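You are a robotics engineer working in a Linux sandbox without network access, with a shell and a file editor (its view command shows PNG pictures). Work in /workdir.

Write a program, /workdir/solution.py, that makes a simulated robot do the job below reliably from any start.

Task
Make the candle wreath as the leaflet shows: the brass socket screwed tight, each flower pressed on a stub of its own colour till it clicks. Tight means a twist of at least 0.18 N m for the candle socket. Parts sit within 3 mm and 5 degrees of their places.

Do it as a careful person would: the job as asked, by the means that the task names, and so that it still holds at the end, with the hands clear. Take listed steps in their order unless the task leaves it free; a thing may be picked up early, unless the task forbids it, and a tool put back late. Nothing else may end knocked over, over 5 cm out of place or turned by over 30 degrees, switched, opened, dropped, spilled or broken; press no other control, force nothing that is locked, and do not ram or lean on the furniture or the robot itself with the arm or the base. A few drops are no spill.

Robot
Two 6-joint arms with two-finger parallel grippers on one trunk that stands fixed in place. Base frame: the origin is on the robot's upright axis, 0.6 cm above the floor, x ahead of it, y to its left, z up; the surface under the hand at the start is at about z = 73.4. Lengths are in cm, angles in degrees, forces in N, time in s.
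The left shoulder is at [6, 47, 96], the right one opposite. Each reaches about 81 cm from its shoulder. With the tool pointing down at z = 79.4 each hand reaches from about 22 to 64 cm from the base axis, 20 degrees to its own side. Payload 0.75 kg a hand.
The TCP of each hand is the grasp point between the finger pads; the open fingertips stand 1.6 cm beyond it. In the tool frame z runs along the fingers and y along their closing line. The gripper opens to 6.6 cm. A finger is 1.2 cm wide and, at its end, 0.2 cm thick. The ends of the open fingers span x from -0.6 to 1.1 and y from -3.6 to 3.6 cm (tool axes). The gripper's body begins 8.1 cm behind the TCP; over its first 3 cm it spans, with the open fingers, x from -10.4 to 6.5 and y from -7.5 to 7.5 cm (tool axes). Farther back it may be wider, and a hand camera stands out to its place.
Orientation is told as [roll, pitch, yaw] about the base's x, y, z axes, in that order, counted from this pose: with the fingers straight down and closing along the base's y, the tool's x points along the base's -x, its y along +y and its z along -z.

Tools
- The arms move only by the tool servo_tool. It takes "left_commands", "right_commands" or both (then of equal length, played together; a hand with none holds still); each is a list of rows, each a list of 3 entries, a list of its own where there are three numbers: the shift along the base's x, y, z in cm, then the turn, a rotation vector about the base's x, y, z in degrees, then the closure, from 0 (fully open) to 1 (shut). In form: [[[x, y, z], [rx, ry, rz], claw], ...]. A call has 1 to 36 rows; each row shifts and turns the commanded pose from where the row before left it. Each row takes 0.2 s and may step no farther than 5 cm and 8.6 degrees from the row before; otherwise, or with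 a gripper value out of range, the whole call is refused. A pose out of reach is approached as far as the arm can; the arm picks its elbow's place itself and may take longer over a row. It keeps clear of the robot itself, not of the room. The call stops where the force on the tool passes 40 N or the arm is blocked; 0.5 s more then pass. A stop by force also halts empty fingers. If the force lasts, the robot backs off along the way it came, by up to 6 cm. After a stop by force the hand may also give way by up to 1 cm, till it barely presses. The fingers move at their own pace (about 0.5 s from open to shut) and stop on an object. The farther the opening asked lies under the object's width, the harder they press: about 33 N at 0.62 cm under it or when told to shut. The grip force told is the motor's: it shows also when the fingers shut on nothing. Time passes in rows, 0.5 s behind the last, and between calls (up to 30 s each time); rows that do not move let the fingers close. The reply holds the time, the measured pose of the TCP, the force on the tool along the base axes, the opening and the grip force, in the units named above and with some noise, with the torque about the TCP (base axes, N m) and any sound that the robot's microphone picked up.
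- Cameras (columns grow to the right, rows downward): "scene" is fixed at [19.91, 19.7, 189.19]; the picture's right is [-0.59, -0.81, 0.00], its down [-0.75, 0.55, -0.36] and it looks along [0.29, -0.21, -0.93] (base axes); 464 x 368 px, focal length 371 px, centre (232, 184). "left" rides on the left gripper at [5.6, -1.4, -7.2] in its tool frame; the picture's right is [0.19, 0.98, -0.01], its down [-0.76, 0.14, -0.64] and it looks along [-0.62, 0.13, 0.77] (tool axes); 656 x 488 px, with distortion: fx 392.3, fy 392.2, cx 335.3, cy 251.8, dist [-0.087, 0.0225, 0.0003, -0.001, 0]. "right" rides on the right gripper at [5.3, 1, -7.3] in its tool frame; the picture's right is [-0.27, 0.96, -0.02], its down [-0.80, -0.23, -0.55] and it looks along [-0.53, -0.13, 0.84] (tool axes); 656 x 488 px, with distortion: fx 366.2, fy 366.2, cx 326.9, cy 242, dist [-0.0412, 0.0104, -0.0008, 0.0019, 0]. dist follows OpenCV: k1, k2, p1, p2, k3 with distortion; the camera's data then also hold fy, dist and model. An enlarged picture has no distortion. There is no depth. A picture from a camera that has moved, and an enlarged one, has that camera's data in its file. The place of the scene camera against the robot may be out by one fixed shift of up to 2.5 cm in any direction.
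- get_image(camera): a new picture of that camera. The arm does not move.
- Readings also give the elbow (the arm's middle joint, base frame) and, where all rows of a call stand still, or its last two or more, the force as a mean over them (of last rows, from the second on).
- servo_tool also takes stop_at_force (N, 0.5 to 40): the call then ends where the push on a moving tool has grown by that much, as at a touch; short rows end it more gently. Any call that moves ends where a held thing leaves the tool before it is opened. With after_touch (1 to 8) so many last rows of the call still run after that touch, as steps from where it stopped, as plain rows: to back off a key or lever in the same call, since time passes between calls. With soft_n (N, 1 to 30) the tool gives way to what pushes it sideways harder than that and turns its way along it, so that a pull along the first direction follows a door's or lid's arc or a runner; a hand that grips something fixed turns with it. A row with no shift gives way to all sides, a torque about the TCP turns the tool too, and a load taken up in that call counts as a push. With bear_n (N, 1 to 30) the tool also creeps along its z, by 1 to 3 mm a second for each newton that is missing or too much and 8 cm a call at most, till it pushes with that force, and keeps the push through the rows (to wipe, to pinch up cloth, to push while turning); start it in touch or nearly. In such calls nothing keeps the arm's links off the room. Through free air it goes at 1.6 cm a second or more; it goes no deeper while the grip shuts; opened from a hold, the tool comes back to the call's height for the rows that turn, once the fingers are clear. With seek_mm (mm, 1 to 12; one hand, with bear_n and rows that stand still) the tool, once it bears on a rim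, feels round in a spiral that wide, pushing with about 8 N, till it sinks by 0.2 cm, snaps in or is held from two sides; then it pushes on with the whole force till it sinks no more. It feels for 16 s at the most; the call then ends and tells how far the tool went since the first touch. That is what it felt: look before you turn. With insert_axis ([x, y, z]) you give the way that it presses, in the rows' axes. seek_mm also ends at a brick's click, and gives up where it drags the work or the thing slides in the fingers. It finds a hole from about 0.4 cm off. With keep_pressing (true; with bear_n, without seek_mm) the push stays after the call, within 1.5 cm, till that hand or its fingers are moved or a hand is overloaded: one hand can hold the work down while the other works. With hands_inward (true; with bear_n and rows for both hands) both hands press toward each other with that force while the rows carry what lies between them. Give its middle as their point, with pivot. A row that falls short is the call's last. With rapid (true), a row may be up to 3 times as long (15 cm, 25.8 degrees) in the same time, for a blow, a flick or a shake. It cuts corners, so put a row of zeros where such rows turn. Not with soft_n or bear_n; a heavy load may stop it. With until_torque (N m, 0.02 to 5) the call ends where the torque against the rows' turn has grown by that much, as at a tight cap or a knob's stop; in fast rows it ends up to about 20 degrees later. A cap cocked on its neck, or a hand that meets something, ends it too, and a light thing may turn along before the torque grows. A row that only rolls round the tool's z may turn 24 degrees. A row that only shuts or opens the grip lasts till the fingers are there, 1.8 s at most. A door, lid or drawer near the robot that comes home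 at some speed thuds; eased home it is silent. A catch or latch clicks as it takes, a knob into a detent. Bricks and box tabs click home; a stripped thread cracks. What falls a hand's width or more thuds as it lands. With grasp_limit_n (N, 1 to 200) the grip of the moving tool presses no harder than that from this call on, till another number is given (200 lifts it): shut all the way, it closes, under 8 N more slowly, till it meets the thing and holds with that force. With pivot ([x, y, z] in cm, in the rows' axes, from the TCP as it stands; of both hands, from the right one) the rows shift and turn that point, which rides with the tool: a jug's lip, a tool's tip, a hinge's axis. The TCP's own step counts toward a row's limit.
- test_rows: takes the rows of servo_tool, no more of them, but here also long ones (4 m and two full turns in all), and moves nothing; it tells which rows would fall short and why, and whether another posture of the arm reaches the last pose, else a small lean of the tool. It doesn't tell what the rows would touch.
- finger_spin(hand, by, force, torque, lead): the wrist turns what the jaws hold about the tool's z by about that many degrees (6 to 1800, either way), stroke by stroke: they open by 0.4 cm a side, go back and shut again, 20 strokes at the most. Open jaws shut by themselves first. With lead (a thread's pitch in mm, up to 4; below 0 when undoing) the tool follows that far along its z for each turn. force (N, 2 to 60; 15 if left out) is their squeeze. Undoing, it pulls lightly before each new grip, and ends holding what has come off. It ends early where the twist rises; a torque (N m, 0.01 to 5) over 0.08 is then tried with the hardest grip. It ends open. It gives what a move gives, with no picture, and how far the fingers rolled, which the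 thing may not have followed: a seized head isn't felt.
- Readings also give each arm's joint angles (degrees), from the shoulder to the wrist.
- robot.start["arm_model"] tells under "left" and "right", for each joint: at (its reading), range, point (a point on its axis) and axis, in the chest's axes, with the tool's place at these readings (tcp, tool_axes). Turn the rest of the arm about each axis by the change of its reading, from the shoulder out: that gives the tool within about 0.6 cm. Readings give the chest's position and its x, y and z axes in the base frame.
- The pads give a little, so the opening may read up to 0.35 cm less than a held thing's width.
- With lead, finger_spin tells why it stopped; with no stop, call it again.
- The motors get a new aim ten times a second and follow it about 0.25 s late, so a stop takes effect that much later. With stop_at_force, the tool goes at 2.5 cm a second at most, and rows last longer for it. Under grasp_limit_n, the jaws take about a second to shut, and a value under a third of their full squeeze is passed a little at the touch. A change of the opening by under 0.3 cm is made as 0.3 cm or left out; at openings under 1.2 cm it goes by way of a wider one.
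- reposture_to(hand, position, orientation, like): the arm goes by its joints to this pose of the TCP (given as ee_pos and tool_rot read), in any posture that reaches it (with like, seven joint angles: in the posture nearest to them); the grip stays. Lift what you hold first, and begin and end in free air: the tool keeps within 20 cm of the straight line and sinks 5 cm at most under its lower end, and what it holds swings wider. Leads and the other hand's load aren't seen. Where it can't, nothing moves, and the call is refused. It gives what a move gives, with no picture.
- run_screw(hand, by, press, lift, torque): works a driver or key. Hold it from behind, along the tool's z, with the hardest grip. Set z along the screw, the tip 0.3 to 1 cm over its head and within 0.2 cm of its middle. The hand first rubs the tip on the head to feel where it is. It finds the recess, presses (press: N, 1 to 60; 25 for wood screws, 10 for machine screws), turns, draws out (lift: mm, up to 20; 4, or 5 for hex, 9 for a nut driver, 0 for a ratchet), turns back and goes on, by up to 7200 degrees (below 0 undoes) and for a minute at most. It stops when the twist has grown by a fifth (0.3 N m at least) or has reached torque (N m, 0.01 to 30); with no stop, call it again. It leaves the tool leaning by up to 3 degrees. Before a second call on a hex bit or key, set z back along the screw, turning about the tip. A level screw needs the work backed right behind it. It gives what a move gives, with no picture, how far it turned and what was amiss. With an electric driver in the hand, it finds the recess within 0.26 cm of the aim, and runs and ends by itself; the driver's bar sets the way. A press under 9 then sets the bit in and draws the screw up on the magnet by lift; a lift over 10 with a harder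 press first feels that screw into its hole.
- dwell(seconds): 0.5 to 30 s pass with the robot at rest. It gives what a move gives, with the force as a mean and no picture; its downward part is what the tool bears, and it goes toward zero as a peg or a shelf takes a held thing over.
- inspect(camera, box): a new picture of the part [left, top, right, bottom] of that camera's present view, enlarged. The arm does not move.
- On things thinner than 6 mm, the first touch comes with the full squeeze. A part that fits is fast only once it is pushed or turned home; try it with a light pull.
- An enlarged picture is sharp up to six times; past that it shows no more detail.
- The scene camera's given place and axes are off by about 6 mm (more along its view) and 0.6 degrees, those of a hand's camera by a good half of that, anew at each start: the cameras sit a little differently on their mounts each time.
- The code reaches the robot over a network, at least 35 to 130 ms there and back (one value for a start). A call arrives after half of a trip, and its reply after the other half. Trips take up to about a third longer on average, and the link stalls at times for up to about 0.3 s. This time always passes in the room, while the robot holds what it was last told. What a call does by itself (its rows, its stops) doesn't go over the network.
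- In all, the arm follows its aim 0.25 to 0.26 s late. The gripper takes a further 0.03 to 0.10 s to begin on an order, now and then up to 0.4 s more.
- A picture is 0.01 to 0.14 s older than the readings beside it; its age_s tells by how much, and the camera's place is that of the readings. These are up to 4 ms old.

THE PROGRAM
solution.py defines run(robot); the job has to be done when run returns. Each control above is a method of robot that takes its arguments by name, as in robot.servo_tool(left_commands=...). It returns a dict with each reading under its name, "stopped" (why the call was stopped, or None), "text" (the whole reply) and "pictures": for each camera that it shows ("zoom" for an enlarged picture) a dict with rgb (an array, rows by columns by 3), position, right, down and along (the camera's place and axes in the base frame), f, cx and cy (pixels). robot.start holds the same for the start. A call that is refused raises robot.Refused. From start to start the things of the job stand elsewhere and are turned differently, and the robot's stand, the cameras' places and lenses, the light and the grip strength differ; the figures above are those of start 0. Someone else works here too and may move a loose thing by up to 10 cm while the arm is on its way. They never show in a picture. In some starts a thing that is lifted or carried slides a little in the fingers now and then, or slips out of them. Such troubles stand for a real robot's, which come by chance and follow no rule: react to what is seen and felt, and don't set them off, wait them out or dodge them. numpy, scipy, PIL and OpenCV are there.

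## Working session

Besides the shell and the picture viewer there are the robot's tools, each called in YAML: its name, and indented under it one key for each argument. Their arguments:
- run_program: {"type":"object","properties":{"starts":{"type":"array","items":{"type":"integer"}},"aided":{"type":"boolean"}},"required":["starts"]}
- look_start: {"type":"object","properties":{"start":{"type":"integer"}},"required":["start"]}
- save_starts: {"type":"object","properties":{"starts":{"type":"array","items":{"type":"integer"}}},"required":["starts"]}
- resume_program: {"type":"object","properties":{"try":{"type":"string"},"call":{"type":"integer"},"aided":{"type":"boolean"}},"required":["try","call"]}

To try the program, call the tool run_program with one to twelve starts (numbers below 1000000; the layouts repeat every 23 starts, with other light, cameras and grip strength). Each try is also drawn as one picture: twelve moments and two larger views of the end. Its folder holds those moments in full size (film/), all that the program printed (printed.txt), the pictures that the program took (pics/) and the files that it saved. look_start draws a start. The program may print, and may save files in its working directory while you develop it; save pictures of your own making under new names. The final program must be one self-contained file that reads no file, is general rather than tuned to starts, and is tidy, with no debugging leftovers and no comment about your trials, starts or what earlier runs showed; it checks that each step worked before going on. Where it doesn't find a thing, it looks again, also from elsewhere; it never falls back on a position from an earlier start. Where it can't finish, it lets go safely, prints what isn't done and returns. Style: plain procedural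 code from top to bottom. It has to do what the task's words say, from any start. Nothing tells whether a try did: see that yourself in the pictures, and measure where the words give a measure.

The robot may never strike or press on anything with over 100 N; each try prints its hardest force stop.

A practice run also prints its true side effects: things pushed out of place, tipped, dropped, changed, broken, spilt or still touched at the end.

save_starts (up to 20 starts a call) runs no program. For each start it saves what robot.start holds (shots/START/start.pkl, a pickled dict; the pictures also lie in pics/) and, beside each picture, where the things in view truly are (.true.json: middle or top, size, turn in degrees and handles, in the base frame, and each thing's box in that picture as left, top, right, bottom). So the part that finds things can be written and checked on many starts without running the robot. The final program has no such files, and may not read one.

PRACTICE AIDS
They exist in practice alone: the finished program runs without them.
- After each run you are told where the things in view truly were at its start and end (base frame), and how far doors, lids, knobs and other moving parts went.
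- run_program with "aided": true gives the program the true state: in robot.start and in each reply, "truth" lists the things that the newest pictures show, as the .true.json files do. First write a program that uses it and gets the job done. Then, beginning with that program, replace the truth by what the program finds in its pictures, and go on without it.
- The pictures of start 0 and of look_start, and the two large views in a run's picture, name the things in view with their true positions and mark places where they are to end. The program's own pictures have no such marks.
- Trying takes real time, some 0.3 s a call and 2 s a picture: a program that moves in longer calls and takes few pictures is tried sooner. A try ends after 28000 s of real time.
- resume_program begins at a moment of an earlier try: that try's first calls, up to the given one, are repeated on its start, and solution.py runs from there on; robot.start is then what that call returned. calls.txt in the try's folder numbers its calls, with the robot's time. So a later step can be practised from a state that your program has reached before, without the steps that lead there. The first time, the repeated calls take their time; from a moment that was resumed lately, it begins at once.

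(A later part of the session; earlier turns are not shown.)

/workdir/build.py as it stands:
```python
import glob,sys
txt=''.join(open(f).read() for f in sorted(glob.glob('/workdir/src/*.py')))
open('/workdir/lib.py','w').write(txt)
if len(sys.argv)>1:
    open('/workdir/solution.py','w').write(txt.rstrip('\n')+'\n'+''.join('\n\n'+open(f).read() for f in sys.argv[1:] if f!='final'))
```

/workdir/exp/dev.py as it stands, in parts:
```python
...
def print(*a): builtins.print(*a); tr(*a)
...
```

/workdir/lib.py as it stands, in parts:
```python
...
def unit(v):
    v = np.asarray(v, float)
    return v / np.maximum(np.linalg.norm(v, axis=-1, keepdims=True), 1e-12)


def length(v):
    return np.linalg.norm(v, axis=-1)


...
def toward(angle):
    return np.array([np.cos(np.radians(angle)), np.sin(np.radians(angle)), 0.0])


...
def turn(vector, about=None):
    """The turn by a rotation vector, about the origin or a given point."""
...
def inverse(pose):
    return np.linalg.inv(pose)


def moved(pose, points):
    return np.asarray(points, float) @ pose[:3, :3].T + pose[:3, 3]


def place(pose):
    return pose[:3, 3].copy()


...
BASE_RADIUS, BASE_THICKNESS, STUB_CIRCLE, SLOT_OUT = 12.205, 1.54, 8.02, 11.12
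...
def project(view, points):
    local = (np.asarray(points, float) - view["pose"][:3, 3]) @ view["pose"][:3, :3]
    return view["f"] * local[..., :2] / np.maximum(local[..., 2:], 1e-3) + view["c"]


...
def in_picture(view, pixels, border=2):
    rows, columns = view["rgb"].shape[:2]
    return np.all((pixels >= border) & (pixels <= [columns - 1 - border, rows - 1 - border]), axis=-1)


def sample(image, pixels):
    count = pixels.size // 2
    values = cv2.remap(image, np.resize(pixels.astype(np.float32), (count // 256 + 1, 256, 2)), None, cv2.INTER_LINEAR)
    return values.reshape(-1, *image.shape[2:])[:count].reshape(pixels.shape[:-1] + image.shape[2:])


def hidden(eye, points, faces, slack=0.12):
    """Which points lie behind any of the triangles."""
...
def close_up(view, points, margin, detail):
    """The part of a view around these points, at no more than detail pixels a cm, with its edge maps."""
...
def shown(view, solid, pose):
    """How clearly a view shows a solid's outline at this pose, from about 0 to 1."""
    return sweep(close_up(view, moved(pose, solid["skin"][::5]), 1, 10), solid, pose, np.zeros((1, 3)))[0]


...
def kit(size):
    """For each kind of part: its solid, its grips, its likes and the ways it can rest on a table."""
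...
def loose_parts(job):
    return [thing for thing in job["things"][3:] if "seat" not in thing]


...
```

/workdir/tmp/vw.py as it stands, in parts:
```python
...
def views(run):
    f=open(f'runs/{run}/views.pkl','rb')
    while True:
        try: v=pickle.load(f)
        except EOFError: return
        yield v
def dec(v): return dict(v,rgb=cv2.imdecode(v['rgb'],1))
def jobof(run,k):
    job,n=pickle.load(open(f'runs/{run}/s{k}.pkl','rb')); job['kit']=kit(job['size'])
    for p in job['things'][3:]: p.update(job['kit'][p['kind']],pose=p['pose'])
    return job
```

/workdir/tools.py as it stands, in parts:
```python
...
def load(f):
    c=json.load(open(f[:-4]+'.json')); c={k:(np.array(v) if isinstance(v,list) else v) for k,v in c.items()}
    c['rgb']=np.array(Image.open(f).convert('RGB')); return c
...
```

```bash
cd /workdir && cat tmp/msgs.py; for r in 025 026 027 037; do python3 tmp/msgs.py $r; done 2>&1 | cut -c1-260 | head -80
```

```text
import sys,glob,re
for f in sorted(glob.glob('runs/%s*/trace.txt'%sys.argv[1])):
    out=[]; cur=None
    for l in open(f):
        if l.startswith('CHECKPOINT'): cur=[l.split()[1]+'#'+l.split()[2]]; out.append(cur)
        elif l.startswith('STEP'): cur[0]+=' '+l[5:9].strip()
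        elif l.startswith('DROPPED'): cur[0]+=' d'+l.split()[-1][1:]
        elif l.startswith('Trying again') and l[13:].strip(): cur.append(re.sub(r'\b(the|pink|yellow|is|has|it|be)\b ','',l[13:].strip()))
        elif l.startswith('FAILED'): cur.append('FAILED')
        elif 'draw_nearer' in l: cur.append('drag')
        elif 'stopped' in l and 'force' in l and 'torque' not in l: cur.append('FORCE')
    print(f.split('/')[1])
    from itertools import groupby
    for c in out:
        if len(c)>1: print('  ','; '.join(k+('*%d'%n if n>1 else '') for k,n in ((k,len(list(g))) for k,g in groupby(c))))
025_start1
   s4#387 arc; drag
   s5#445 arc; drag; arc slipped out of fingers
   s14#870 bow; fingers do not get round base*3; FAILED
   s15#940 cand; fingers do not get round base*3; FAILED
025_start10
   s4#337 arc; arc not where was
   s5#399 arc; drag*3
025_start6
   s5#434 arc; drag
025_start7
   s5#397 arc; drag
026_start0
   s1#147 sock; socket slipped out of fingers; socket shifted; FORCE
   s5#557 arc; drag
   s14#912 bow; bow slipped out of fingers; bow does not go in
026_start11
   s3#325 arc; arc slipped out of fingers
   s4#405 arc; drag
   s5#465 arc; drag*2
026_start2
   s5#433 arc; drag; left arm does not reach its goal; drag; left arm does not reach its goal; drag; left arm does not reach its goal; FAILED
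   s14#869 bow; bow not where was
026_start24
   s2#244 arc; fingers have missed base
   s4#431 arc; drag
   s5#493 arc; drag; arc not where was
   s6#598 pink; flower not where was
   s7#651 pink; flower not where was
026_start3
   s1#115 sock; FORCE; base not where was
   s3#339 arc; left arm does not reach its goal
   s5#479 arc; drag
026_start5
026_start8
   s1#121 sock; FORCE; socket sits askew; FORCE*2
   s5#443 arc; arc not where was
026_start9
   s0#61 ring; ring slipped out of fingers
   s2#237 arc; arc not where was
   s5#415 arc; arc slipped out of fingers
   s9#653 pink; flower not where was
027_start23
   s4#398 arc; arc not where was; drag
   s5#475 arc; drag
   s7#579 pink; flower not where was
   s12#798 yell; flower not where was
027_start25
   s5#424 arc; drag; FORCE; drag
   s8#613 pink; flower not where was
   s13#812 yell; flower not where was*2
027_start26
   s5#401 arc; drag
   s8#528 pink; flower not where was*2
   s14#775 bow; bow does not go in
027_start27
   s5#405 arc; drag
027_start29
   s2#250 arc; arc slipped out of fingers
   s5#450 arc; drag
   s15#942 cand; candle cannot brought into a fit grip
027_start31
027_start33
   s5#458 arc; drag*2; arc not where was*3; FAILED
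027_start34
   s4#347 arc; drag
   s5#410 arc; drag*2
   s8#621 pink; right arm held up*3; FAILED
   s9#655 pink; right arm held up*3; FAILED
037_start28
   s9#618 pink; flower slipped out of fingers; flower not where was*2; FAILED
   s16#968 chim; base not where was
037_start30
   s5#499 arc; drag
037_start46
   s5#435 arc; drag
037_start47
   s4#366 arc; drag
   s5#513 arc; drag
   s14#925 bow; bow not where was; drag*3; right arm does not reach its goal; drag; right arm does not reach its goal; FAILED
```

```bash
cd /workdir && cat exp/dev.py exp/trace.py exp/full.py exp/drop.py exp/r1.py tmp/vw.py tmp/mos.py tmp/t25.py; cat tv.sh; df -h /workdir | tail -1
```

```text
import pickle,time,os,traceback,builtins
np.set_printoptions(precision=2,suppress=True,linewidth=200)
LOG=[]; T0=time.time(); TRACE=open('trace.txt','w',buffering=1)
def tr(*a): builtins.print(*a,file=TRACE)
def print(*a): builtins.print(*a); tr(*a)
class Counted:
    def __init__(s,r,n=0): s.r=r; s.n=n; s.start=r.start; s.Refused=r.Refused
    def __getattr__(s,k):
        def f(**a):
            if time.time()-T0>LIMIT: raise KeyboardInterrupt
            s.n+=1; r=getattr(s.r,k)(**a)
            for l in r['text'].split('\n'):
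                if (k not in('inspect','get_image') or l.startswith('heard')) and not l.startswith(('t:','left_','right_','chest','left joints','right joints','truth','stops so far')): tr('      #%d'%s.n,l[:200])
            return r
        return f
def checkpoint(job,name):
    pickle.dump((dict(job,robot=None),job['robot'].n),open(name+'.pkl','wb')); tr('CHECKPOINT',name,job['robot'].n,'t',job['reply']['t'])
def restore(robot,path):
    job,n=pickle.load(open(path,'rb')); job['robot']=Counted(robot,n)
    if 'left_ee_pos' in robot.start: take_readings(job,robot.start)
    job['kit']=kit(job['size'])
    for p in job['things'][3:]: p.update(job['kit'][p['kind']],pose=p['pose'])
    return job
def note(label,view,*things):
    LOG.append((label,dict(view,rgb=cv2.imencode('.jpg',view['rgb'],[1,96])[1]),[(t['kind'],t['pose'].copy()) for t in things]))
def dump(job): pickle.dump((job['size'],LOG),open('log.pkl','wb'))
LIMIT=20000
def dev_run(robot,path=None,count=99,tries=3):
    job=restore(robot,path) if path else new_job(Counted(robot))
    try:
        if not path:
            job['steps']=prepare(job)
            tr('size %.3f found %d'%(job['size'],len(loose_parts(job))),'calls',job['robot'].n,'%.0fs cpu %.0f'%(time.time()-T0,time.process_time()))
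        steps=job['steps']; globals()['ATTEMPTS']=tries; out=[]; fails=0
        while steps and count:
            count-=1; checkpoint(job,'s%d'%(17-len(steps))); n=job['robot'].n; st=steps[0]; tr('STEP',st['kind'])
            try:
                do_step(job,st); tr('RESULT',st['kind'],np.array(misfit(job,st['part'],st['seat']))); out.append('%s%d'%(st['kind'][:2],job['robot'].n-n))
            except Trouble as e:
                print('FAILED',17-len(steps),e); fails+=1; finish(job); survey(job,scene_mosaic(job))
                if fails>3: break
            steps.pop(0)
        checkpoint(job,'s%d'%(17-len(steps))); finish(job); print(' '.join(out))
    except BaseException: print(traceback.format_exc()[-700:])
    finally: dump(job); import resource; print('%.0fs cpu %.0f mem %d'%(time.time()-T0,time.process_time(),resource.getrusage(0).ru_maxrss/1000))
def traced():
    G=globals(); _move,_refit,_push,_watch,_jaws=move,refit,push,watch,work_jaws
    def tmove(job,arm,goal,step=1.0,learn=0.7):
        z=arm['tool'][2,3]; r=_move(job,arm,goal,step,learn); tr('      move%s z%.2f'%(' ' if learn else '*',goal[2,3]),moved(arm['tool'],PAD)-moved(goal,PAD),turn_vector(arm['tool']@inverse(goal)).round(1),arm['force'].round(1)); return r
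    def trefit(job,part,views,spread,frame=None,reach=0.5,**k):
        P=part['pose']; sh=_refit(job,part,views,spread,frame,reach,**k); fr=shift(place(P)) if frame is None else frame
        tr('    fit[%d]'%len(LOG),part['kind'],untwist(inverse(fr)@part['pose']@inverse(P)@fr),sh,'at',moved(inverse(job['base']['pose']),place(part['pose'])),'tilt %.1f'%angle_between(part['pose'][:3,2],Z),'w',[a['width'] for a in job['arms'] if a['load']])
        for v in views:
            if id(v['rgb'])==SEEN.get('ids',{}).get(id(v['rgb']),(0,))[0]: LOG[SEEN['ids'][id(v['rgb'])][1]][2][0]=(part['kind'],part['pose'].copy())
            else:
                SEEN['ids']=dict(list(SEEN.get('ids',{}).items())[-3:]); SEEN['ids'][id(v['rgb'])]=(id(v['rgb']),len(LOG),v['rgb']); note('#%d'%job['robot'].n,v,part,job['base'])
        return sh
    def tpush(job,arm,goal,point,force,**o):
        r=_push(job,arm,goal,point,force,**o); tr('      push %.0f'%force,'z%.2f'%arm['tool'][2,3],place(arm['tool'])-place(goal),turn_vector(arm['tool']@inverse(goal)).round(1),arm['force'].round(1),'q5 %.0f tw %.2f'%(arm['q'][5],arm['twist'])); return r
    def twatch(job,*a,**k):
        B=job['base']['pose']; SCORES.clear()
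        try: V=_watch(job,*a,**k)
        except Trouble: tr('    base #%d lost'%job['robot'].n,np.array(SCORES)); raise
        tr('    base #%d'%job['robot'].n,np.array(SCORES),untwist(inverse(B)@job['base']['pose'])[[0,1,5]],[moved(v['pose']@inverse(x['tool']@x['eye']),a[0])-a[0] for v,x in zip(V,[x for x in job['arms'] if at_work(x)])]); return V
    _picture,_shown=picture,shown
    def tpicture(job,arm,box):
        v=_picture(job,arm,box)
        if 'kit' in job and arm: pickle.dump((job['robot'].n,arm['hand'],dict(v,rgb=cv2.imencode('.jpg',v['rgb'],[1,97])[1]),[(t['kind'],t['pose'],{k:t[k] for k in('seat','finished') if k in t}) for t in job['things']],[dict({k:a[k] for k in('q','width','tool','grip','claw')},load=[i for i,t in enumerate(job['things']) if t is a['load']]) for a in job['arms']]),VIEWS); VIEWS.flush()
        return v
    def tshown(view,solid,pose):
        s=_shown(view,solid,pose); SCORES.append(s); return s
    G.update(picture=tpicture,shown=tshown)
    def named(name):
        f=G[name]
        def g(job,*a,**k):
            tr('  #%d %s'%(job['robot'].n,name),*[x.get('hand') or x.get('kind') or '%s wide %.1f'%(x['arm']['hand'],x['wide']) for x in a if isinstance(x,dict) and 'rgb' not in x]); r=f(job,*a,**k)
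            if name in('grasp','bring_over','take_post'): arm=a[1]['arm'] if name=='grasp' else a[0]; tr('    q',arm['q'].round(0),'lean %.0f w %.2f'%(angle_between(arm['tool'][:3,2],-Z),arm['width']),r)
            return r
        G[name]=g
    for name in 'grasp put_down bring_over take_post enter press_home screw_down check draw_nearer survey unload set_aside open_hand second_look'.split(): named(name)
    def tjaws(job,arm,width,force=200):
        tw=arm['twist']; _jaws(job,arm,width,force); tr('      jaws',arm['width'],'tw before',tw)
    G.update(work_jaws=tjaws,move=tmove,refit=trefit,push=tpush,watch=twatch)
SEEN={}; SCORES=[]; VIEWS=open('views.pkl','wb')
traced()
LIMIT=7000
def run(robot): dev_run(robot,tries=3)
DROP={'row':None,'done':set()}
def dropping():
    G=globals(); _bring=bring_over; _get=Counted.__getattr__
    def get(s,k):
        f=_get(s,k)
        def g(**a):
            if k=='servo_tool' and DROP['row'] is not None:
                key=[x for x in a if x.endswith('commands')][0]; rows=a[key]; n=int(DROP['row']*(len(rows)-3))
                a[key]=[[r[0],r[1],r[2] if i<n else 0.0] for i,r in enumerate(rows)]; DROP['row']=0
            return f(**a)
        return g
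    Counted.__getattr__=get
    def bring(job,arm,pose,height):
        k=len(job['steps'])
        if k in DROP['done'] or not DROP.get('on',True): return _bring(job,arm,pose,height)
        DROP['done'].add(k); part=arm['load']; share=np.random.default_rng(job['robot'].n).uniform(.1,.95)
        q=reach(arm,tool_for(arm,pose,height)); path=route(job,arm,q); arm['load']=None; DROP['row']=share
        try: glide(job,arm,path,3.0,rest=2)
        finally: DROP['row']=None; arm['claw']=0.0
        tr('DROPPED at %.2f'%share); part['solid']=job['kit'][part['kind']]['solid']; raise Trouble('')
    G['bring_over']=bring
    _print=print
    G['print']=lambda *a: tr(*a) if a and str(a[0]).startswith('Trying again') else _print(*a)
dropping()
LIMIT=11000
def run(robot): dev_run(robot,tries=5)
LIMIT=5000
def run(robot): dev_run(robot,'/workdir/runs/027_start34/s8.pkl',2)
import sys; sys.path[:0]=['.','tmp']
from t13 import *
def views(run):
    f=open(f'runs/{run}/views.pkl','rb')
    while True:
        try: v=pickle.load(f)
        except EOFError: return
        yield v
def dec(v): return dict(v,rgb=cv2.imdecode(v['rgb'],1))
def jobof(run,k):
    job,n=pickle.load(open(f'runs/{run}/s{k}.pkl','rb')); job['kit']=kit(job['size'])
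    for p in job['things'][3:]: p.update(job['kit'][p['kind']],pose=p['pose'])
    return job
# mos.py cols R run:k[:x:y] ... : mosaic crops at checkpoints
from vw import *
cols,R=int(sys.argv[1]),float(sys.argv[2]); ims=[]
for a in sys.argv[3:]:
    a=a.split(':'); job=jobof(a[0] if '_' in a[0] else '038_start'+a[0],a[1]); m=job['mosaic']; c=place(job['base']['pose'])
    if len(a)>2: c[:2]=float(a[2]),float(a[3])
    v=close_up(m,c[None],R,99); f=600/v['rgb'].shape[0]; v=dict(v,rgb=cv2.resize(v['rgb'],None,fx=f,fy=f,interpolation=cv2.INTER_CUBIC),f=v['f']*f,c=(v['c']+.5)*f-.5)
    im=draw(L,v,[(p['solid'],p['pose'],(0,255,255)) for p in loose_parts(job)]); cv2.putText(im,':'.join(a[:2]),(10,40),0,1.3,(255,255,255),2); ims.append(cv2.resize(im,(600,600)))
sheet(ims,cols=cols,w=min(600,1600//cols),label=False)
from off import *
exec(open('exp/aid.py').read())
for s in map(int,sys.argv[1:]):
    job,m=offline(s); t0=time.time()
    find_parts(job,m); parts=loose_parts(job); T=[t for t in truth(s)['things'] if t['name'] in NAMES]
    o=[]
    for p in sorted(parts,key=lambda p:p['kind']):
        kd=p['kind']
        d=[(length(project(m,middle_of(p))-project(m,np.array(t['centre'])))/13,t['tilt'],moved(p['pose'],p['solid']['edge'])[:,2].min()-ground(job,np.zeros(3))-t['foot_top_z'][0]+min(x['foot_top_z'][0] for x in T if x['tilt']<1)) for t in T if NAMES[t['name']]==kd]; d,tl,dz=min(d) if d else (0,0,0); tilt=angle_between(p['pose'][:3,2],Z)
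        o.append(kd[:2]+'%.2f'%p['score']+(' BAD%s'%middle_of(p).round(0) if d>3 else '')+(' TILT%d/%d'%(tilt,tl) if abs(tilt-tl)>3 else '')+' Z%.1f'%dz*int(abs(dz)>.35))
    print(s,len(parts),'%.0fs'%(time.time()-t0),' '.join(o))
    pickle.dump([(p['kind'],p['pose']) for p in parts],open(f'tmp/parts{s}.pkl','wb'))
#!/bin/bash
# tv.sh RUN STEP [all]: trace of one step
awk -v a="CHECKPOINT s$2 " -v b="CHECKPOINT s$(($2+1)) " 'index($0,b)==1{f=0} index($0,a)==1{f=1} f' /workdir/runs/$1/trace.txt | grep -v "stops so far" | if [ -z "$3" ]; then grep -v "^      move"; else cat; fi | tr -s ' ' | sed 's/\[ /[/g; s/ \]/]/g; s/\([[ -]\)0\.\([0-9]\)/\1.\2/g; s/array(//g; s/[),]//g; s/ w \[\]//'
/dev/vda        252G   21G   62G  25% /
```

```bash
cd /workdir && cat tmp/t13.py tmp/off.py pic.py; python3 build.py; ./tv.sh 038_start69 5 | grep -E "fit\[|grasp|Trying|DROP" | cut -c1-170 | head -40
```

```text
import sys; sys.path[:0]=['.']
from tools import *; import lib as L; from lib import *
import pickle,time
np.set_printoptions(precision=3,suppress=True,linewidth=200)
class Rb: pass
def views(s):
    job=pickle.load(open(f'tmp/job{s}.pkl','rb')); rb=job['robot']=Rb(); V=[]
    for l in pickle.load(open(f'runs/010_start{s}/log.pkl','rb')):
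        if 'pic' not in l: continue
        take_readings(job,l['r']); arm=job['arms'][l['h']=='right']; rb.inspect=lambda **k:{'pictures':{'zoom':l['pic']}}
        V.append(look(job,arm))
    return job,V
def c0(v): return dict(rgb=v['rgb'],position=v['pose'][:3,3],right=v['pose'][:3,0],down=v['pose'][:3,1],along=v['pose'][:3,2],f=v['f'],cx=v['c'][0]+.5,cy=v['c'][1]+.5)
if __name__=='__main__':
  ims=[]
  for s in (1,4):
    job,V=views(s); B=job['base']['pose']; k=job['size']
    m=as_view(pickle.load(open(f'runs/009_start{s}/mosaic.pkl','rb')))
    T=B
    for r in (2,1,.4): T,sh,_=fit(job['base']['solid'],T,[m],[2,2,2,.6,.6,.6],reach=r)
    m['pose']=B@inverse(T)@m['pose']; print(untwist(inverse(B)@T))
    ims.append(ortho(c0(m),place(B)-Z*k*1.59,-B[:3,1]*k,-B[:3,0]*k,(-48,48),(-20,18),19,2))
  sheet(ims,cols=1)
import sys,os; sys.path[:0]=['.','tmp']
from t13 import *
def offline(s):
    f=f'tmp/off{s}.pkl'
    m=as_view(pickle.load(open(f'runs/009_start{s}/mosaic.pkl','rb')))
    pose,k=pickle.load(open(f,'rb'))
    rb=Rb(); rb.start=pickle.load(open(f'shots/{s}/start.pkl','rb'))
    job={'robot':rb,'arms':[new_arm(rb,h) for h in SIDES],'board':{},'leaflet':{},'scene':m,'base':{},'clutter':np.zeros((0,3)),'heard':'','failed':[],'trying':[],'size':k}
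    job['things']=[job['base'],job['board'],job['leaflet']]
    for a in job['arms']: a.update(q=parked(a),width=6.6,tool=tool_at(a,parked(a)))
    m['screens']=np.concatenate([moved(P,p['faces']) for a in job['arms'] for p,P in arm_hulls(a,a['q'],6.6)])
    job['kit']=kit(k); job['base'].update(job['kit']['base'],pose=pose,lift=0); lay_out_board(job,pose@shift(-Z*BASE_THICKNESS*k))
    job['mosaic']=m=balanced(job,m)
    return job,m
def truth(s):
    return json.load(open(glob.glob(f'shots/{s}/pics/*scene.true.json')[0]))
def with_parts(s):
    job,m=offline(s)
    job['things']+=[dict(job['kit'][k],pose=P) for k,P in pickle.load(open(f'tmp/parts{s}.pkl','rb'))]; job['clutter']=find_clutter(job,m); return job,m
# pic.py RUN cols call... : pictures by call number
import sys,glob,os
from tools import *
run=sys.argv[1]
calls=[int(l.split()[0]) for l in open(f'runs/{run}/calls.txt') if 'inspect' in l]
fs=sorted(glob.glob(f'runs/{run}/pics/*zoom.png'),key=lambda f:int(os.path.basename(f).split('_')[0]))
if len(calls)!=len(fs): print('calls',len(calls),'files',len(fs))
m=dict(zip(calls[::-1],fs[::-1])); want=[c for c in eval('np.r_[%s]'%','.join(sys.argv[3:])) if c in m]; ims=[]
for c in want:
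    im=np.array(Image.open(m[c]).convert('RGB')); im=np.ascontiguousarray(im[::-1,::-1]) if im.shape[1]>600 else im; cv2.putText(im,str(c),(20,40),0,1.2,(255,255,255),2); ims.append(im)
cols=int(sys.argv[2]); sheet(ims,cols=cols,w=min(656,1560//cols),label=False)
 fit[103] arc [-.19 -.1 .17 .61 -3.67 -.04] [.86] at [22.57 31.15 -1.57] tilt 13.1
 #634 grasp arc left wide 5.5
 fit[104] arc [-.06 -.06 -.02 .02 -1.21 .06] [.89] at [18.53 31.12 -1.5] tilt 1.2
 fit[105] arc [-.03 .03 .15 .13 1.51 .18] [.88 .88] at [18.48 31.15 -1.35] tilt .3
 fit[106] arc [-.05 -.04 -.02 .33 -.04 -0.] [.83] at [18.47 31.06 1.06] tilt .7 w [3.43]
 fit[107] arc [-0. 0. 0. .01 0. -0.] [.83] at [18.48 31.06 1.06] tilt .8 w [3.43]
DROPPED at .65
Trying again: 
 #662 grasp arc left wide 5.5
 fit[107] arc [-.12 .01 .16 -.1 .1 .09] [.9] at [14.09 9.13 -1.32] tilt .1
 fit[108] arc [.03 -0. .06 .11 .18 -.18] [.89 .89] at [14.11 9.13 -1.27] tilt .3
 fit[109] arc [-.03 .09 -.01 -.05 -.2 -.36] [.83] at [14. 9.1 1.21] tilt .4 w [3.33]
 fit[110] arc [0. 0. 0. -0. 0. -0.] [.83] at [14. 9.1 1.21] tilt .4 w [3.33]
 fit[110] arc [0. 0. 0. -.01 -.02 .03] [.84] at [-19.82 -18.26 1.03] tilt .5 w [3.33]
 fit[111] arc [-0. 0. -0. 0. 0. -0.] [.84] at [-19.82 -18.26 1.03] tilt .5 w [3.33]
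 #682 grasp arc right wide 5.5
 fit[111] arc [-.05 -.01 .05 -.22 -.05 -.52] [.94] at [-19.77 -18.43 -2.21] tilt .9
 fit[112] arc [0. .08 -.13 -.23 .9 .1] [.93 .92] at [-19.78 -18.36 -2.34] tilt 1.2
 fit[113] arc [-.01 -.04 -.01 .12 -.32 -.19] [.91] at [-19.64 -18.31 .79] tilt .6 w [3.43]
 fit[114] arc [-0. -0. 0. .01 -.01 0.] [.91] at [-19.64 -18.31 .79] tilt .6 w [3.43]
 fit[114] arc [0. .01 .12 .13 -.88 -.01] [.64 .81] at [-5.55 -5.65 4.73] tilt .4 w [3.43]
 fit[116] arc [0. 0. 0. -.01 -0. -0.] [.64 .81] at [-5.55 -5.65 4.73] tilt .4 w [3.43]
 fit[116] arc [-.02 -0. -.01 -.02 -.1 -.31] [.73 .86] at [-5.46 -5.48 1.84] tilt .1 w [3.43]
 fit[118] arc [-0. 0. 0. 0. -0. 0.] [.73 .86] at [-5.46 -5.48 1.84] tilt .1 w [3.43]
 fit[118] arc [.01 -.02 0. .05 -.37 .21] [.67 .89] at [-5.42 -5.39 .16] tilt .2 w [3.43]
 fit[120] arc [-0. 0. -0. -.02 0. -0.] [.67 .89] at [-5.42 -5.39 .16] tilt .2 w [3.43]
 fit[120] arc [.04 .09 .09 .06 -.33 -.31] [.74 .88] at [-5.41 -5.37 .15] tilt .3
```

```bash
cd /workdir && cat src/50_calibration.py
```

```text
# ---------------------------------------------------------------- finding the base and calibrating on it

AREA_X, AREA_Y, ROUGH_HEIGHT = (18, 90), (-68, 68), 76.3
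ROUGH_MIDDLE = np.array([np.mean(AREA_X), np.mean(AREA_Y), ROUGH_HEIGHT])
ZERO_SPREAD, EYE_SPREAD, MOUNT_SPREAD = [1, 0.5, 0.5, 3, 1.5, 2], [0.3, 0.3] + [0.6] * 4, [0.3] * 6


def find_disc(view, sizes, middle):
    """The base's middle and size in a scene picture, sought around a point at its height."""
    shifts = grid(np.arange(-22, 22, 0.4), np.arange(-32, 32, 0.4))
    coarse = close_up(view, middle + shifts, BASE_RADIUS, 2.5)
    scores = np.array([sweep(coarse, scaled(base_disc(), size), shift(middle), shifts) for size in sizes])
    i, j = np.unravel_index(scores.argmax(), scores.shape)
    pose = fit(scaled(base_disc(), sizes[i]), shift(middle + shifts[j]), [view], [1, 1, 0, 0, 0, 0, 0.03], reach=0.8)[0]
    return place(pose), sizes[i] * length(pose[:3, 0])


def find_turn(solid, pose, views, trust=0.003):
    """The base's pose, however it is turned: the stubs tell that but for eighths of a turn, and the slot tells the rest.

    The eighth nearest to the given pose wins unless another is shown better by more than trust.
    """
    near = [close_up(view, moved(pose, solid["skin"][::5]), 1, 5) for view in views]
    yaws, shifts = np.arange(-44, 45, 2), patch(0.4, 0.2)
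    yaw = max(yaws, key=lambda yaw: sum(sweep(view, solid, pose @ turn(Z * yaw), shifts) for view in near).max())
    found = fit(solid, pose @ turn(Z * yaw), views, [1, 1, 0, 0, 0, 3])[0]
    steps = np.arange(0, 360, 45)
    scores = np.array([[shown(view, solid, found @ turn(Z * step)) for view in views] for step in steps])
    if scores.max() < SHOWN:
        raise Trouble("the base is not in sight")
    return found @ turn(Z * steps[np.argmax(scores.sum(1) + trust * (np.abs(wrapped(yaw + steps)) < 22.5))])


def sighting(arm, view, solid, pose, spread, reach):
    """A solid's pose against a hand's camera, with the weights of its six figures."""
    frame = shift(place(pose) - place(view["pose"])) @ view["pose"]
    for each in (reach, reach / 2):
        pose, shares, doubt = fit(solid, pose, [view], spread, frame, each)
    weights = np.linalg.cholesky(np.linalg.inv(doubt + np.diag([0.015] * 3 + [0.04] * 3) ** 2)).T
    return {"arm": arm, "read": arm["read"], "seen": inverse(view["pose"]) @ pose, "weights": weights, "share": shares[0]}


def sight_base(job, arm, view):
    base, eye = job["base"], place(view["pose"])
    coarse = close_up(view, moved(base["pose"], base["solid"]["skin"]), 7, 4)
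    shifts = patch(6, 0.25) @ view["pose"][:3, :3].T
    way = place(base["pose"]) - eye
    rolled = [turn(unit(way) * roll, eye) @ base["pose"] for roll in (-5, -2.5, 0, 2.5, 5)]
    scores = np.array([sweep(coarse, base["solid"], pose, shifts) for pose in rolled])
    i, j = np.unravel_index(scores.argmax(), scores.shape)
    pose = turn_onto(way, way + shifts[j], eye) @ rolled[i]
    return dict(sighting(arm, view, base["solid"], pose, [2, 2, 2, 4, 4, 4], 1.2), size=job["size"])


def adjust(job, sightings):
    """Find the joints' zeros, the seats of arms and cameras and the base's pose and size from sightings."""
    spread = np.r_[3, 3, 3, 5, 0.05, (ZERO_SPREAD + EYE_SPREAD + MOUNT_SPREAD) * 2]
    first_pose, first_size = job["base"]["pose"], job["size"]

    def misses(state):
        values = state * spread
        job["base"]["pose"], job["size"] = first_pose @ standing(values[:3], values[3]), first_size + values[4]
        for arm, (zero, eye, mount) in zip(job["arms"], values[5:].reshape(2, 3, 6)):
            arm.update(zero=zero, eye=arm["told_eye"] @ twist(eye), mount=SHOULDERS[arm["hand"]] @ twist(mount))
        rows = [state]
        for each in sightings:
            arm, target = each["arm"], np.eye(4)
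            if "size" in each:
                target = inverse(tool_at(arm, each["read"] + arm["zero"])) @ job["base"]["pose"]
            due = inverse(arm["eye"]) @ target
            off = place(due) - place(each["seen"]) * job["size"] / each.get("size", job["size"])
            rows.append(each["weights"] @ np.r_[off, turn_vector(due @ inverse(each["seen"]))])
        return np.concatenate(rows)

    left = misses(least_squares(misses, np.zeros(len(spread)), loss="soft_l1", f_scale=3, x_scale="jac").x)
    job["base"]["solid"] = scaled(base_solid(), job["size"])
    return np.median(np.abs(left[len(spread):]))


def calibrate(job):
    """Each hand looks at its own fingers and, from widely differing postures, at the base."""
    sightings = []
    for arm in job["arms"]:
        postures = viewpoints(arm, place(job["base"]["pose"]), (24, 33, 42))[0]
        tree = obstacles(job, arm)
        chosen = []
        apart = length(postures - np.median(postures, axis=0))
        while len(chosen) < 9 and apart.max() > 0:
            q = postures[apart.argmax()]
            free = clearance(job, arm, q, tree) >= 3 and tool_at(arm, q)[2, 3] > ROUGH_HEIGHT + 14
            chosen += [q] * int(free)
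            apart = np.minimum(apart, length((postures - q) * [3, 2, 2, 1, 1, 0.7]) * (1 if free else 1e6))
        while chosen:
            q = chosen.pop(np.argmin([np.abs(q - arm["q"]).max() for q in chosen]))
            set_jaws(arm, OPENING - 2.4 * (len(chosen) % 3 == 1))
            try:
                travel(job, arm, q)
            except Trouble:
                continue
            view = look(job, arm)
            sightings.append(sight_base(job, arm, view))
            bare = dict(view, screens=view["screens"][:0])
            sightings.append(sighting(arm, bare, fingertips(arm["width"]), arm["tool"], [0.5] * 3 + [1] * 3, 1.0))
        park(job, arm)
    sightings = [each for each in sightings if each["share"] > 0.55]
    if sum("size" in each for each in sightings) < 12 or adjust(job, sightings) > 2:
        raise Trouble("the cameras could not be calibrated on the base")
    take_readings(job, job["reply"])


def new_thing(kind, solid, pose):
    return {"kind": kind, "solid": solid, "pose": pose, "hull": hull(outermost(solid["faces"].reshape(-1, 3)))}


def lay_out_board(job, pose):
    job["board"].update(new_thing("board", scaled(board_fittings(), job["size"]), pose))
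    job["leaflet"].update(new_thing("leaflet", leaflet_solid(), pose))


def new_job(robot):
    job = {"robot": robot, "arms": [new_arm(robot, hand) for hand in SIDES], "board": {}, "leaflet": {},
           "scene": as_view(robot.start["pictures"]["scene"]), "base": {"pose": shift(Z * ROUGH_HEIGHT)}, "heard": "",
           "trying": [], "failed": [], "clutter": grid(np.arange(*AREA_X), np.arange(*AREA_Y)) + Z * (ROUGH_HEIGHT + 11)}
    job["things"] = [job["base"], job["board"], job["leaflet"]]
    take_readings(job, robot.start)
    return job


def begin(job):
    """Fold the arms away, find the base and bring both arms and all cameras into one frame."""
    for arm in job["arms"]:
        glide(job, arm, [raised(arm, arm["q"], 9), parked(arm)], rest=2)
    mosaic = scene_mosaic(job, 3)
    middle, job["size"] = find_disc(mosaic, np.arange(0.84, 1.12, 0.02), ROUGH_MIDDLE)
    solid = scaled(base_solid(), job["size"])
    pose = find_turn(solid, shift(middle), [mosaic])
    job["base"].update(new_thing("base", solid, pose))
    lay_out_board(job, pose @ shift(-Z * BASE_THICKNESS * job["size"]))
    calibrate(job)
    job["kit"] = kit(job["size"])
    job["base"].update(job["kit"]["base"], pose=job["base"]["pose"], lift=0)
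    down = shift(-Z * BASE_THICKNESS * job["size"])
    lay_out_board(job, job["base"]["pose"] @ down)
    mosaic = scene_mosaic(job)
    whole = joined([job["base"]["solid"], posed(scaled(board_solid(), job["size"]), down)])
    seen = standing(on_level(mosaic, project(mosaic, place(pose)), job["base"]["pose"][2, 3]), heading(pose[:3, 0]))
    for reach in (1.0, 0.4):
        seen = fit(whole, seen, [mosaic], [2, 2, 2, 0.5, 0.5, 0.5], reach=reach, expected=job["base"]["pose"])[0]
    mosaic["pose"] = job["scene"]["pose"] = job["base"]["pose"] @ inverse(seen) @ mosaic["pose"]
    return mosaic
```

```bash
cd /workdir && cat > tmp/t60.py <<'E'
from vw import *
def foliage(job, view, part):
    face = np.array([toward(angle) * out for angle in (-38, -34, *range(-12, 13, 3), 34, 38) for out in np.arange(7, 9.1, 0.4)])
    eye = moved(inverse(part["pose"]), place(view["pose"]))
    points = moved(part["pose"], (face - X * STUB_CIRCLE + Z * 2.1 * (eye[2] > 0)) * job["size"])
    near = close_up(view, points, 1, 10)
    points = points[in_picture(view, project(view, points)) & ~hidden(place(view["pose"]), points, view["screens"])]
    if len(points)<20 or abs(unit(eye)[2])<.25: return np.nan,0
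    return np.median(length(sample(near["ways"], project(near, points)))), np.median(np.sqrt(length(sample(near["edges"], project(near, points)))))
for run in sys.argv[1:]:
    o=[]
    last=None
    for k in range(0,8):
        try: job=jobof(run,k)
        except Exception: break
        m=job['mosaic']
        if last is not None and np.array_equal(last,m['rgb']): continue
        last=m['rgb']
        o+=['%d:'%k]+['%.2f/%.1f'%foliage(job,m,p) for p in loose_parts(job) if p['kind']=='arc']
    print(run,' '.join(o))
    o=[]
    for n,h,v,things,arms in views(run):
        a=arms[h=='right']
        if a['load'] and things[a['load'][0]][0]=='arc' and (not o or n-ln>12):
            o.append('%d:'%n+'%.2f/%.1f'%foliage(job,dec(v),{'pose':things[a['load'][0]][1]})); ln=n
    print('    ',' '.join(o))
E
python3 tmp/t60.py 038_start69 038_start70 038_start77 038_start78 037_start28 037_start30 037_start46 037_start47 037_start56 037_start57
```

```text
038_start69 0: 0.75/3.5 0.71/3.6 0.82/4.4 0.77/3.7 1: 0.75/3.5 0.72/3.6 0.83/4.4 0.77/3.7 2: 0.74/3.5 0.74/3.7 0.79/4.1 0.79/3.6 3: 0.73/3.5 0.80/4.0 0.77/3.6 4: 0.76/3.5 0.80/3.9 5: 0.78/4.3 6: 7:
     331:0.64/2.4 363:0.69/2.7 384:0.74/3.8 399:0.61/2.1 418:0.66/2.5 435:0.75/4.2 464:0.75/3.8 477:0.65/2.2 516:0.64/2.6 569:0.78/4.4 584:0.68/3.3 605:0.70/3.4 644:0.64/3.0 672:0.39/1.0 693:0.15/0.5 713:0.14/0.5
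038_start70 0: 0.75/3.4 0.74/3.5 0.80/3.2 0.73/3.4 1: 0.74/3.5 0.75/3.5 0.80/3.1 0.74/3.5 2: 0.76/3.5 0.76/3.3 0.79/3.2 0.75/3.5 3: 0.77/3.4 0.76/3.3 0.79/3.1 4: 0.76/3.5 0.79/3.2 5: 0.79/3.2 6: 7:
     440:0.81/5.3 467:0.07/0.3 487:0.18/0.6 503:0.19/0.5 520:0.17/0.5 537:0.67/2.8 564:0.64/2.9 585:0.73/4.0 607:0.64/4.0 782:0.51/2.1 797:0.66/2.6 813:0.62/2.4 876:0.70/2.6 928:0.74/3.3 949:0.61/2.3 965:0.56/2.2 985:0.57/2.0
038_start77 0: 0.79/3.9 0.73/4.0 0.84/3.8 0.74/3.9 1: 0.78/3.9 0.74/4.0 0.85/3.8 0.74/3.9 2: 0.79/3.8 0.72/3.9 0.85/3.7 0.74/3.9 3: 0.80/4.0 0.85/3.7 4: 5: 0.86/2.3 6: 7:
     468:0.68/3.6 520:0.67/3.0 539:0.70/3.4 552:0.57/2.3 572:0.58/2.5 589:0.66/3.0 639:0.74/4.6 659:0.68/3.7 673:0.67/3.0
038_start78 0: 0.78/4.2 0.80/4.1 0.80/4.3 0.77/4.1 1: 0.78/4.2 0.80/4.3 0.79/4.3 0.75/4.1 2: 0.76/4.1 0.79/4.2 0.81/4.4 0.77/4.0 3: 0.79/4.4 0.81/4.4 0.76/4.1 4: 0.79/4.2 0.81/4.4 5: 0.79/4.2 6: 7:
     326:0.77/5.0 352:0.75/4.7 368:0.89/5.8 393:0.56/2.6 419:0.74/3.5 434:0.72/3.3 447:0.73/3.2 467:0.78/3.4 483:0.81/5.0 509:0.68/3.0 530:0.61/2.8 544:0.64/2.8 569:0.76/4.5
037_start28 0: 0.75/4.0 0.75/3.9 0.79/4.2 0.72/4.0 2: 0.74/3.9 0.75/3.7 0.79/3.8 0.72/4.0
     297:0.67/3.1 310:0.70/3.0 335:0.83/5.9 348:0.68/3.6 374:0.73/3.8 395:0.75/3.1 411:0.72/4.2 424:0.70/4.3 439:0.72/4.2 456:0.74/3.4 477:0.58/2.4 492:0.64/2.3
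037_start30 0: 0.76/3.3 0.75/3.6 0.76/3.5 0.78/3.5 2: 0.77/3.5 0.76/3.6 0.75/3.5 0.78/3.5 6:
     292:0.81/4.6 308:0.84/6.1 332:0.67/3.3 352:0.71/3.9 366:0.64/2.3 380:0.64/2.4 396:0.65/2.6 415:0.60/2.6 431:0.68/3.5 445:0.72/3.8 458:0.70/3.6 472:0.71/3.3 485:0.71/3.4 531:0.69/3.1 551:0.68/2.8 567:0.68/2.6 586:0.61/2.5
037_start46 0: 0.71/3.9 0.75/3.8 0.77/3.9 0.83/4.8 2: 0.72/3.9 0.73/3.7 0.78/3.8 0.83/4.8 6:
     283:0.61/2.7 303:0.74/3.5 324:0.55/2.3 341:0.79/3.9 355:0.75/3.6 395:0.76/3.9 408:0.75/4.5 421:0.78/4.4 469:0.68/2.8 482:0.75/3.5
037_start47 0: 0.72/3.7 0.78/3.7 0.74/3.7 0.77/3.5 2: 0.74/3.6 0.78/3.7 0.74/3.7 0.78/3.4 5: 0.75/3.6 6:
     279:0.78/4.7 293:0.77/4.6 318:0.62/3.2 338:0.70/2.9 352:0.80/3.7 436:0.64/1.9 451:0.67/3.0 465:0.66/2.8 478:0.63/2.6 491:0.68/2.8 507:0.66/2.5 549:0.81/4.9 570:0.56/2.3 591:0.55/2.0
037_start56 0: 0.74/3.7 0.79/3.7 0.82/4.1 0.75/4.2 2: 0.74/3.9 0.79/3.7 0.82/4.2 0.77/4.2 6:
     290:0.81/4.4 303:0.76/3.4 319:0.78/3.5 333:0.77/3.2 349:0.76/3.3 366:0.79/5.1 380:0.74/3.8 406:0.82/4.8 427:0.73/3.7 447:0.84/4.4 486:0.76/5.3 501:0.79/4.3 516:0.74/4.0 529:0.75/4.2 543:0.76/3.8 558:0.77/4.1
037_start57 0: 0.76/4.9 0.79/4.8 0.83/4.6 0.80/5.0 2: 0.78/5.0 0.81/4.8 0.84/4.5 0.79/5.0 5: 0.80/4.8 6:
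     315:0.78/3.9 328:0.64/3.5 343:0.62/3.5 368:0.78/5.0 381:0.68/3.6 464:0.74/3.4 484:0.74/3.5 499:0.81/3.9 515:0.77/3.8 554:0.79/3.7 568:0.75/3.3 582:0.70/2.7 601:0.66/3.1
```

```bash
cd /workdir && cat > tmp/t61.py <<'E'
from vw import *
def stat(job,part,view):
    solid,pose=part['solid'],part['pose']
    over = pose @ turn(X * 180, Z * solid["faces"][..., 2].max() / 2)
    if part['kind']=='arc':
        top = moved(pose, solid["skin"][solid["normal"] @ pose[2, :3] > 0.8])
        top = top[in_picture(view, project(view, top)) & ~hidden(place(view["pose"]), top, view["screens"])]
        if len(top)<60: return np.nan
        near = close_up(view, top, 1, 10)
        return np.sqrt(np.percentile(length(sample(near["edges"], project(near, top))),40))
    return shown(view,solid,pose)-shown(view,solid,over)
for run in sys.argv[1:]:
    size,LOG=pickle.load(open(f'runs/{run}/log.pkl','rb')); K=kit(size); o={k:[] for k in('ring','socket','arc')}
    g=[int(l.split()[0][1:]) for l in open(f'runs/{run}/trace.txt') if ' grasp ' in l]
    for lab,v,th in LOG:
        k,P=th[0]; n=int(lab[1:])
        if k in o and abs(P[2,2])>.9 and any(0<n-x<=5 for x in g): o[k].append(stat(None,dict(K[k],pose=P),dec(v)))
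    print(run,*[k+' '+' '.join(('%.1f'%x if k=='arc' else '%d'%(100*x)) for x in o[k]) for k in o],sep=' | ')
E
python3 tmp/t61.py 038_start{69,70,71,73,74,75,77,78} 037_start{28,30,46,47,48,49,56,57}
```

```text
038_start69 | ring 9 9 | socket 9 5 8 2 | arc 2.2 2.1 2.2 2.4 2.6 3.2 2.7 3.2 3.8 3.7 3.0 2.8 2.9 3.0 3.2 2.9 0.3 0.4 0.3 0.3
038_start70 | ring 12 8 | socket 6 -1 -24 -23 -7 -3 -9 -5 -9 -4 | arc 3.5 3.2 0.3 0.3 0.4 0.5 2.3 2.3 2.0 2.3 3.5 3.6 2.5 2.4 2.4 2.4 2.6 2.8 2.2 2.4
038_start71 | ring -6 0 -3 -1 | socket 9 4 5 7 8 -2 | arc 2.2 2.9 3.3 3.4 2.6 2.3 2.2 2.3 2.2 1.6 2.0 1.6 2.4 2.5 2.3 2.4
038_start73 | ring 7 9 -3 0 | socket 9 4 -24 -27 0 -3 -11 -6 -1 -4 0 -3 0 -2 -4 -5 -7 | arc 2.8 3.0 2.4 2.1 2.1 2.6 2.5 2.9 2.6 2.4 2.2 2.4 2.1 2.6 2.3 3.1 3.7 2.5 2.7
038_start74 | ring 10 9 | socket 7 2 7 8 | arc 3.1 3.2 3.3 3.2 4.1 4.7 2.0 2.1 2.6 3.2 3.1 2.4 2.1 2.6 3.2 3.3 3.0 0.3 0.4 3.1 3.1 3.0 3.2 0.5 0.4 0.3 3.6 3.1
038_start75 | ring 9 7 7 2 | socket -1 8 2 9 4 | arc 3.7 3.8 2.9 2.7 2.4 2.8 2.4 2.7 2.4 2.5 2.5 2.6 3.6 3.5 3.9 3.5
038_start77 | ring 14 7 -1 1 1 | socket 8 4 14 1 23 0 -6 3 2 6 6 | arc 2.0 2.3 2.4 2.6 2.7 2.8 3.0 3.0 2.4 2.2 3.2 2.9 1.5 1.2 0.8 0.6
038_start78 | ring -2 -2 13 10 | socket 6 2 9 9 5 5 | arc 3.1 3.8 3.4 3.4 2.2 2.9 2.6 3.4 3.7 3.0 2.5 2.3 2.6 4.8 4.5
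037_start28 | ring 17 10 | socket 6 0 | arc 3.1 3.0 3.4 3.6 2.7 2.9 3.1 3.0 2.7 2.5 2.3 2.3
037_start30 | ring -5 -2 | socket 6 1 | arc 2.9 3.2 2.7 2.8 2.3 2.7 3.2 3.5 2.5 2.7 2.5 2.7
037_start46 | ring 9 9 | socket 9 6 | arc 2.2 2.2 3.4 2.8 2.9 3.1 3.1 3.1 2.3 2.1
037_start47 | ring 11 9 | socket 4 0 | arc 3.2 3.4 2.4 2.1 3.3 3.5 2.7 2.4 3.2 3.6 2.2 2.0
037_start48 | ring -8 -2 | socket 8 6 6 3 | arc 3.0 3.5 2.3 1.8 2.3 2.7 2.4 2.7 2.7 2.6 2.2 2.2 2.6
037_start49 | ring 10 9 | socket 8 7 5 5 | arc 2.8 2.5 2.6 2.8 3.6 4.0 3.6 3.8 2.2 2.3
037_start56 | ring 17 12 | socket 8 4 | arc 3.5 3.3 4.7 5.0 3.0 3.0 3.1 3.0 2.7 3.0
037_start57 | ring 4 7 | socket 7 4 | arc 3.2 3.0 3.7 3.6 2.6 2.7 2.9 3.0 3.0 3.1
```

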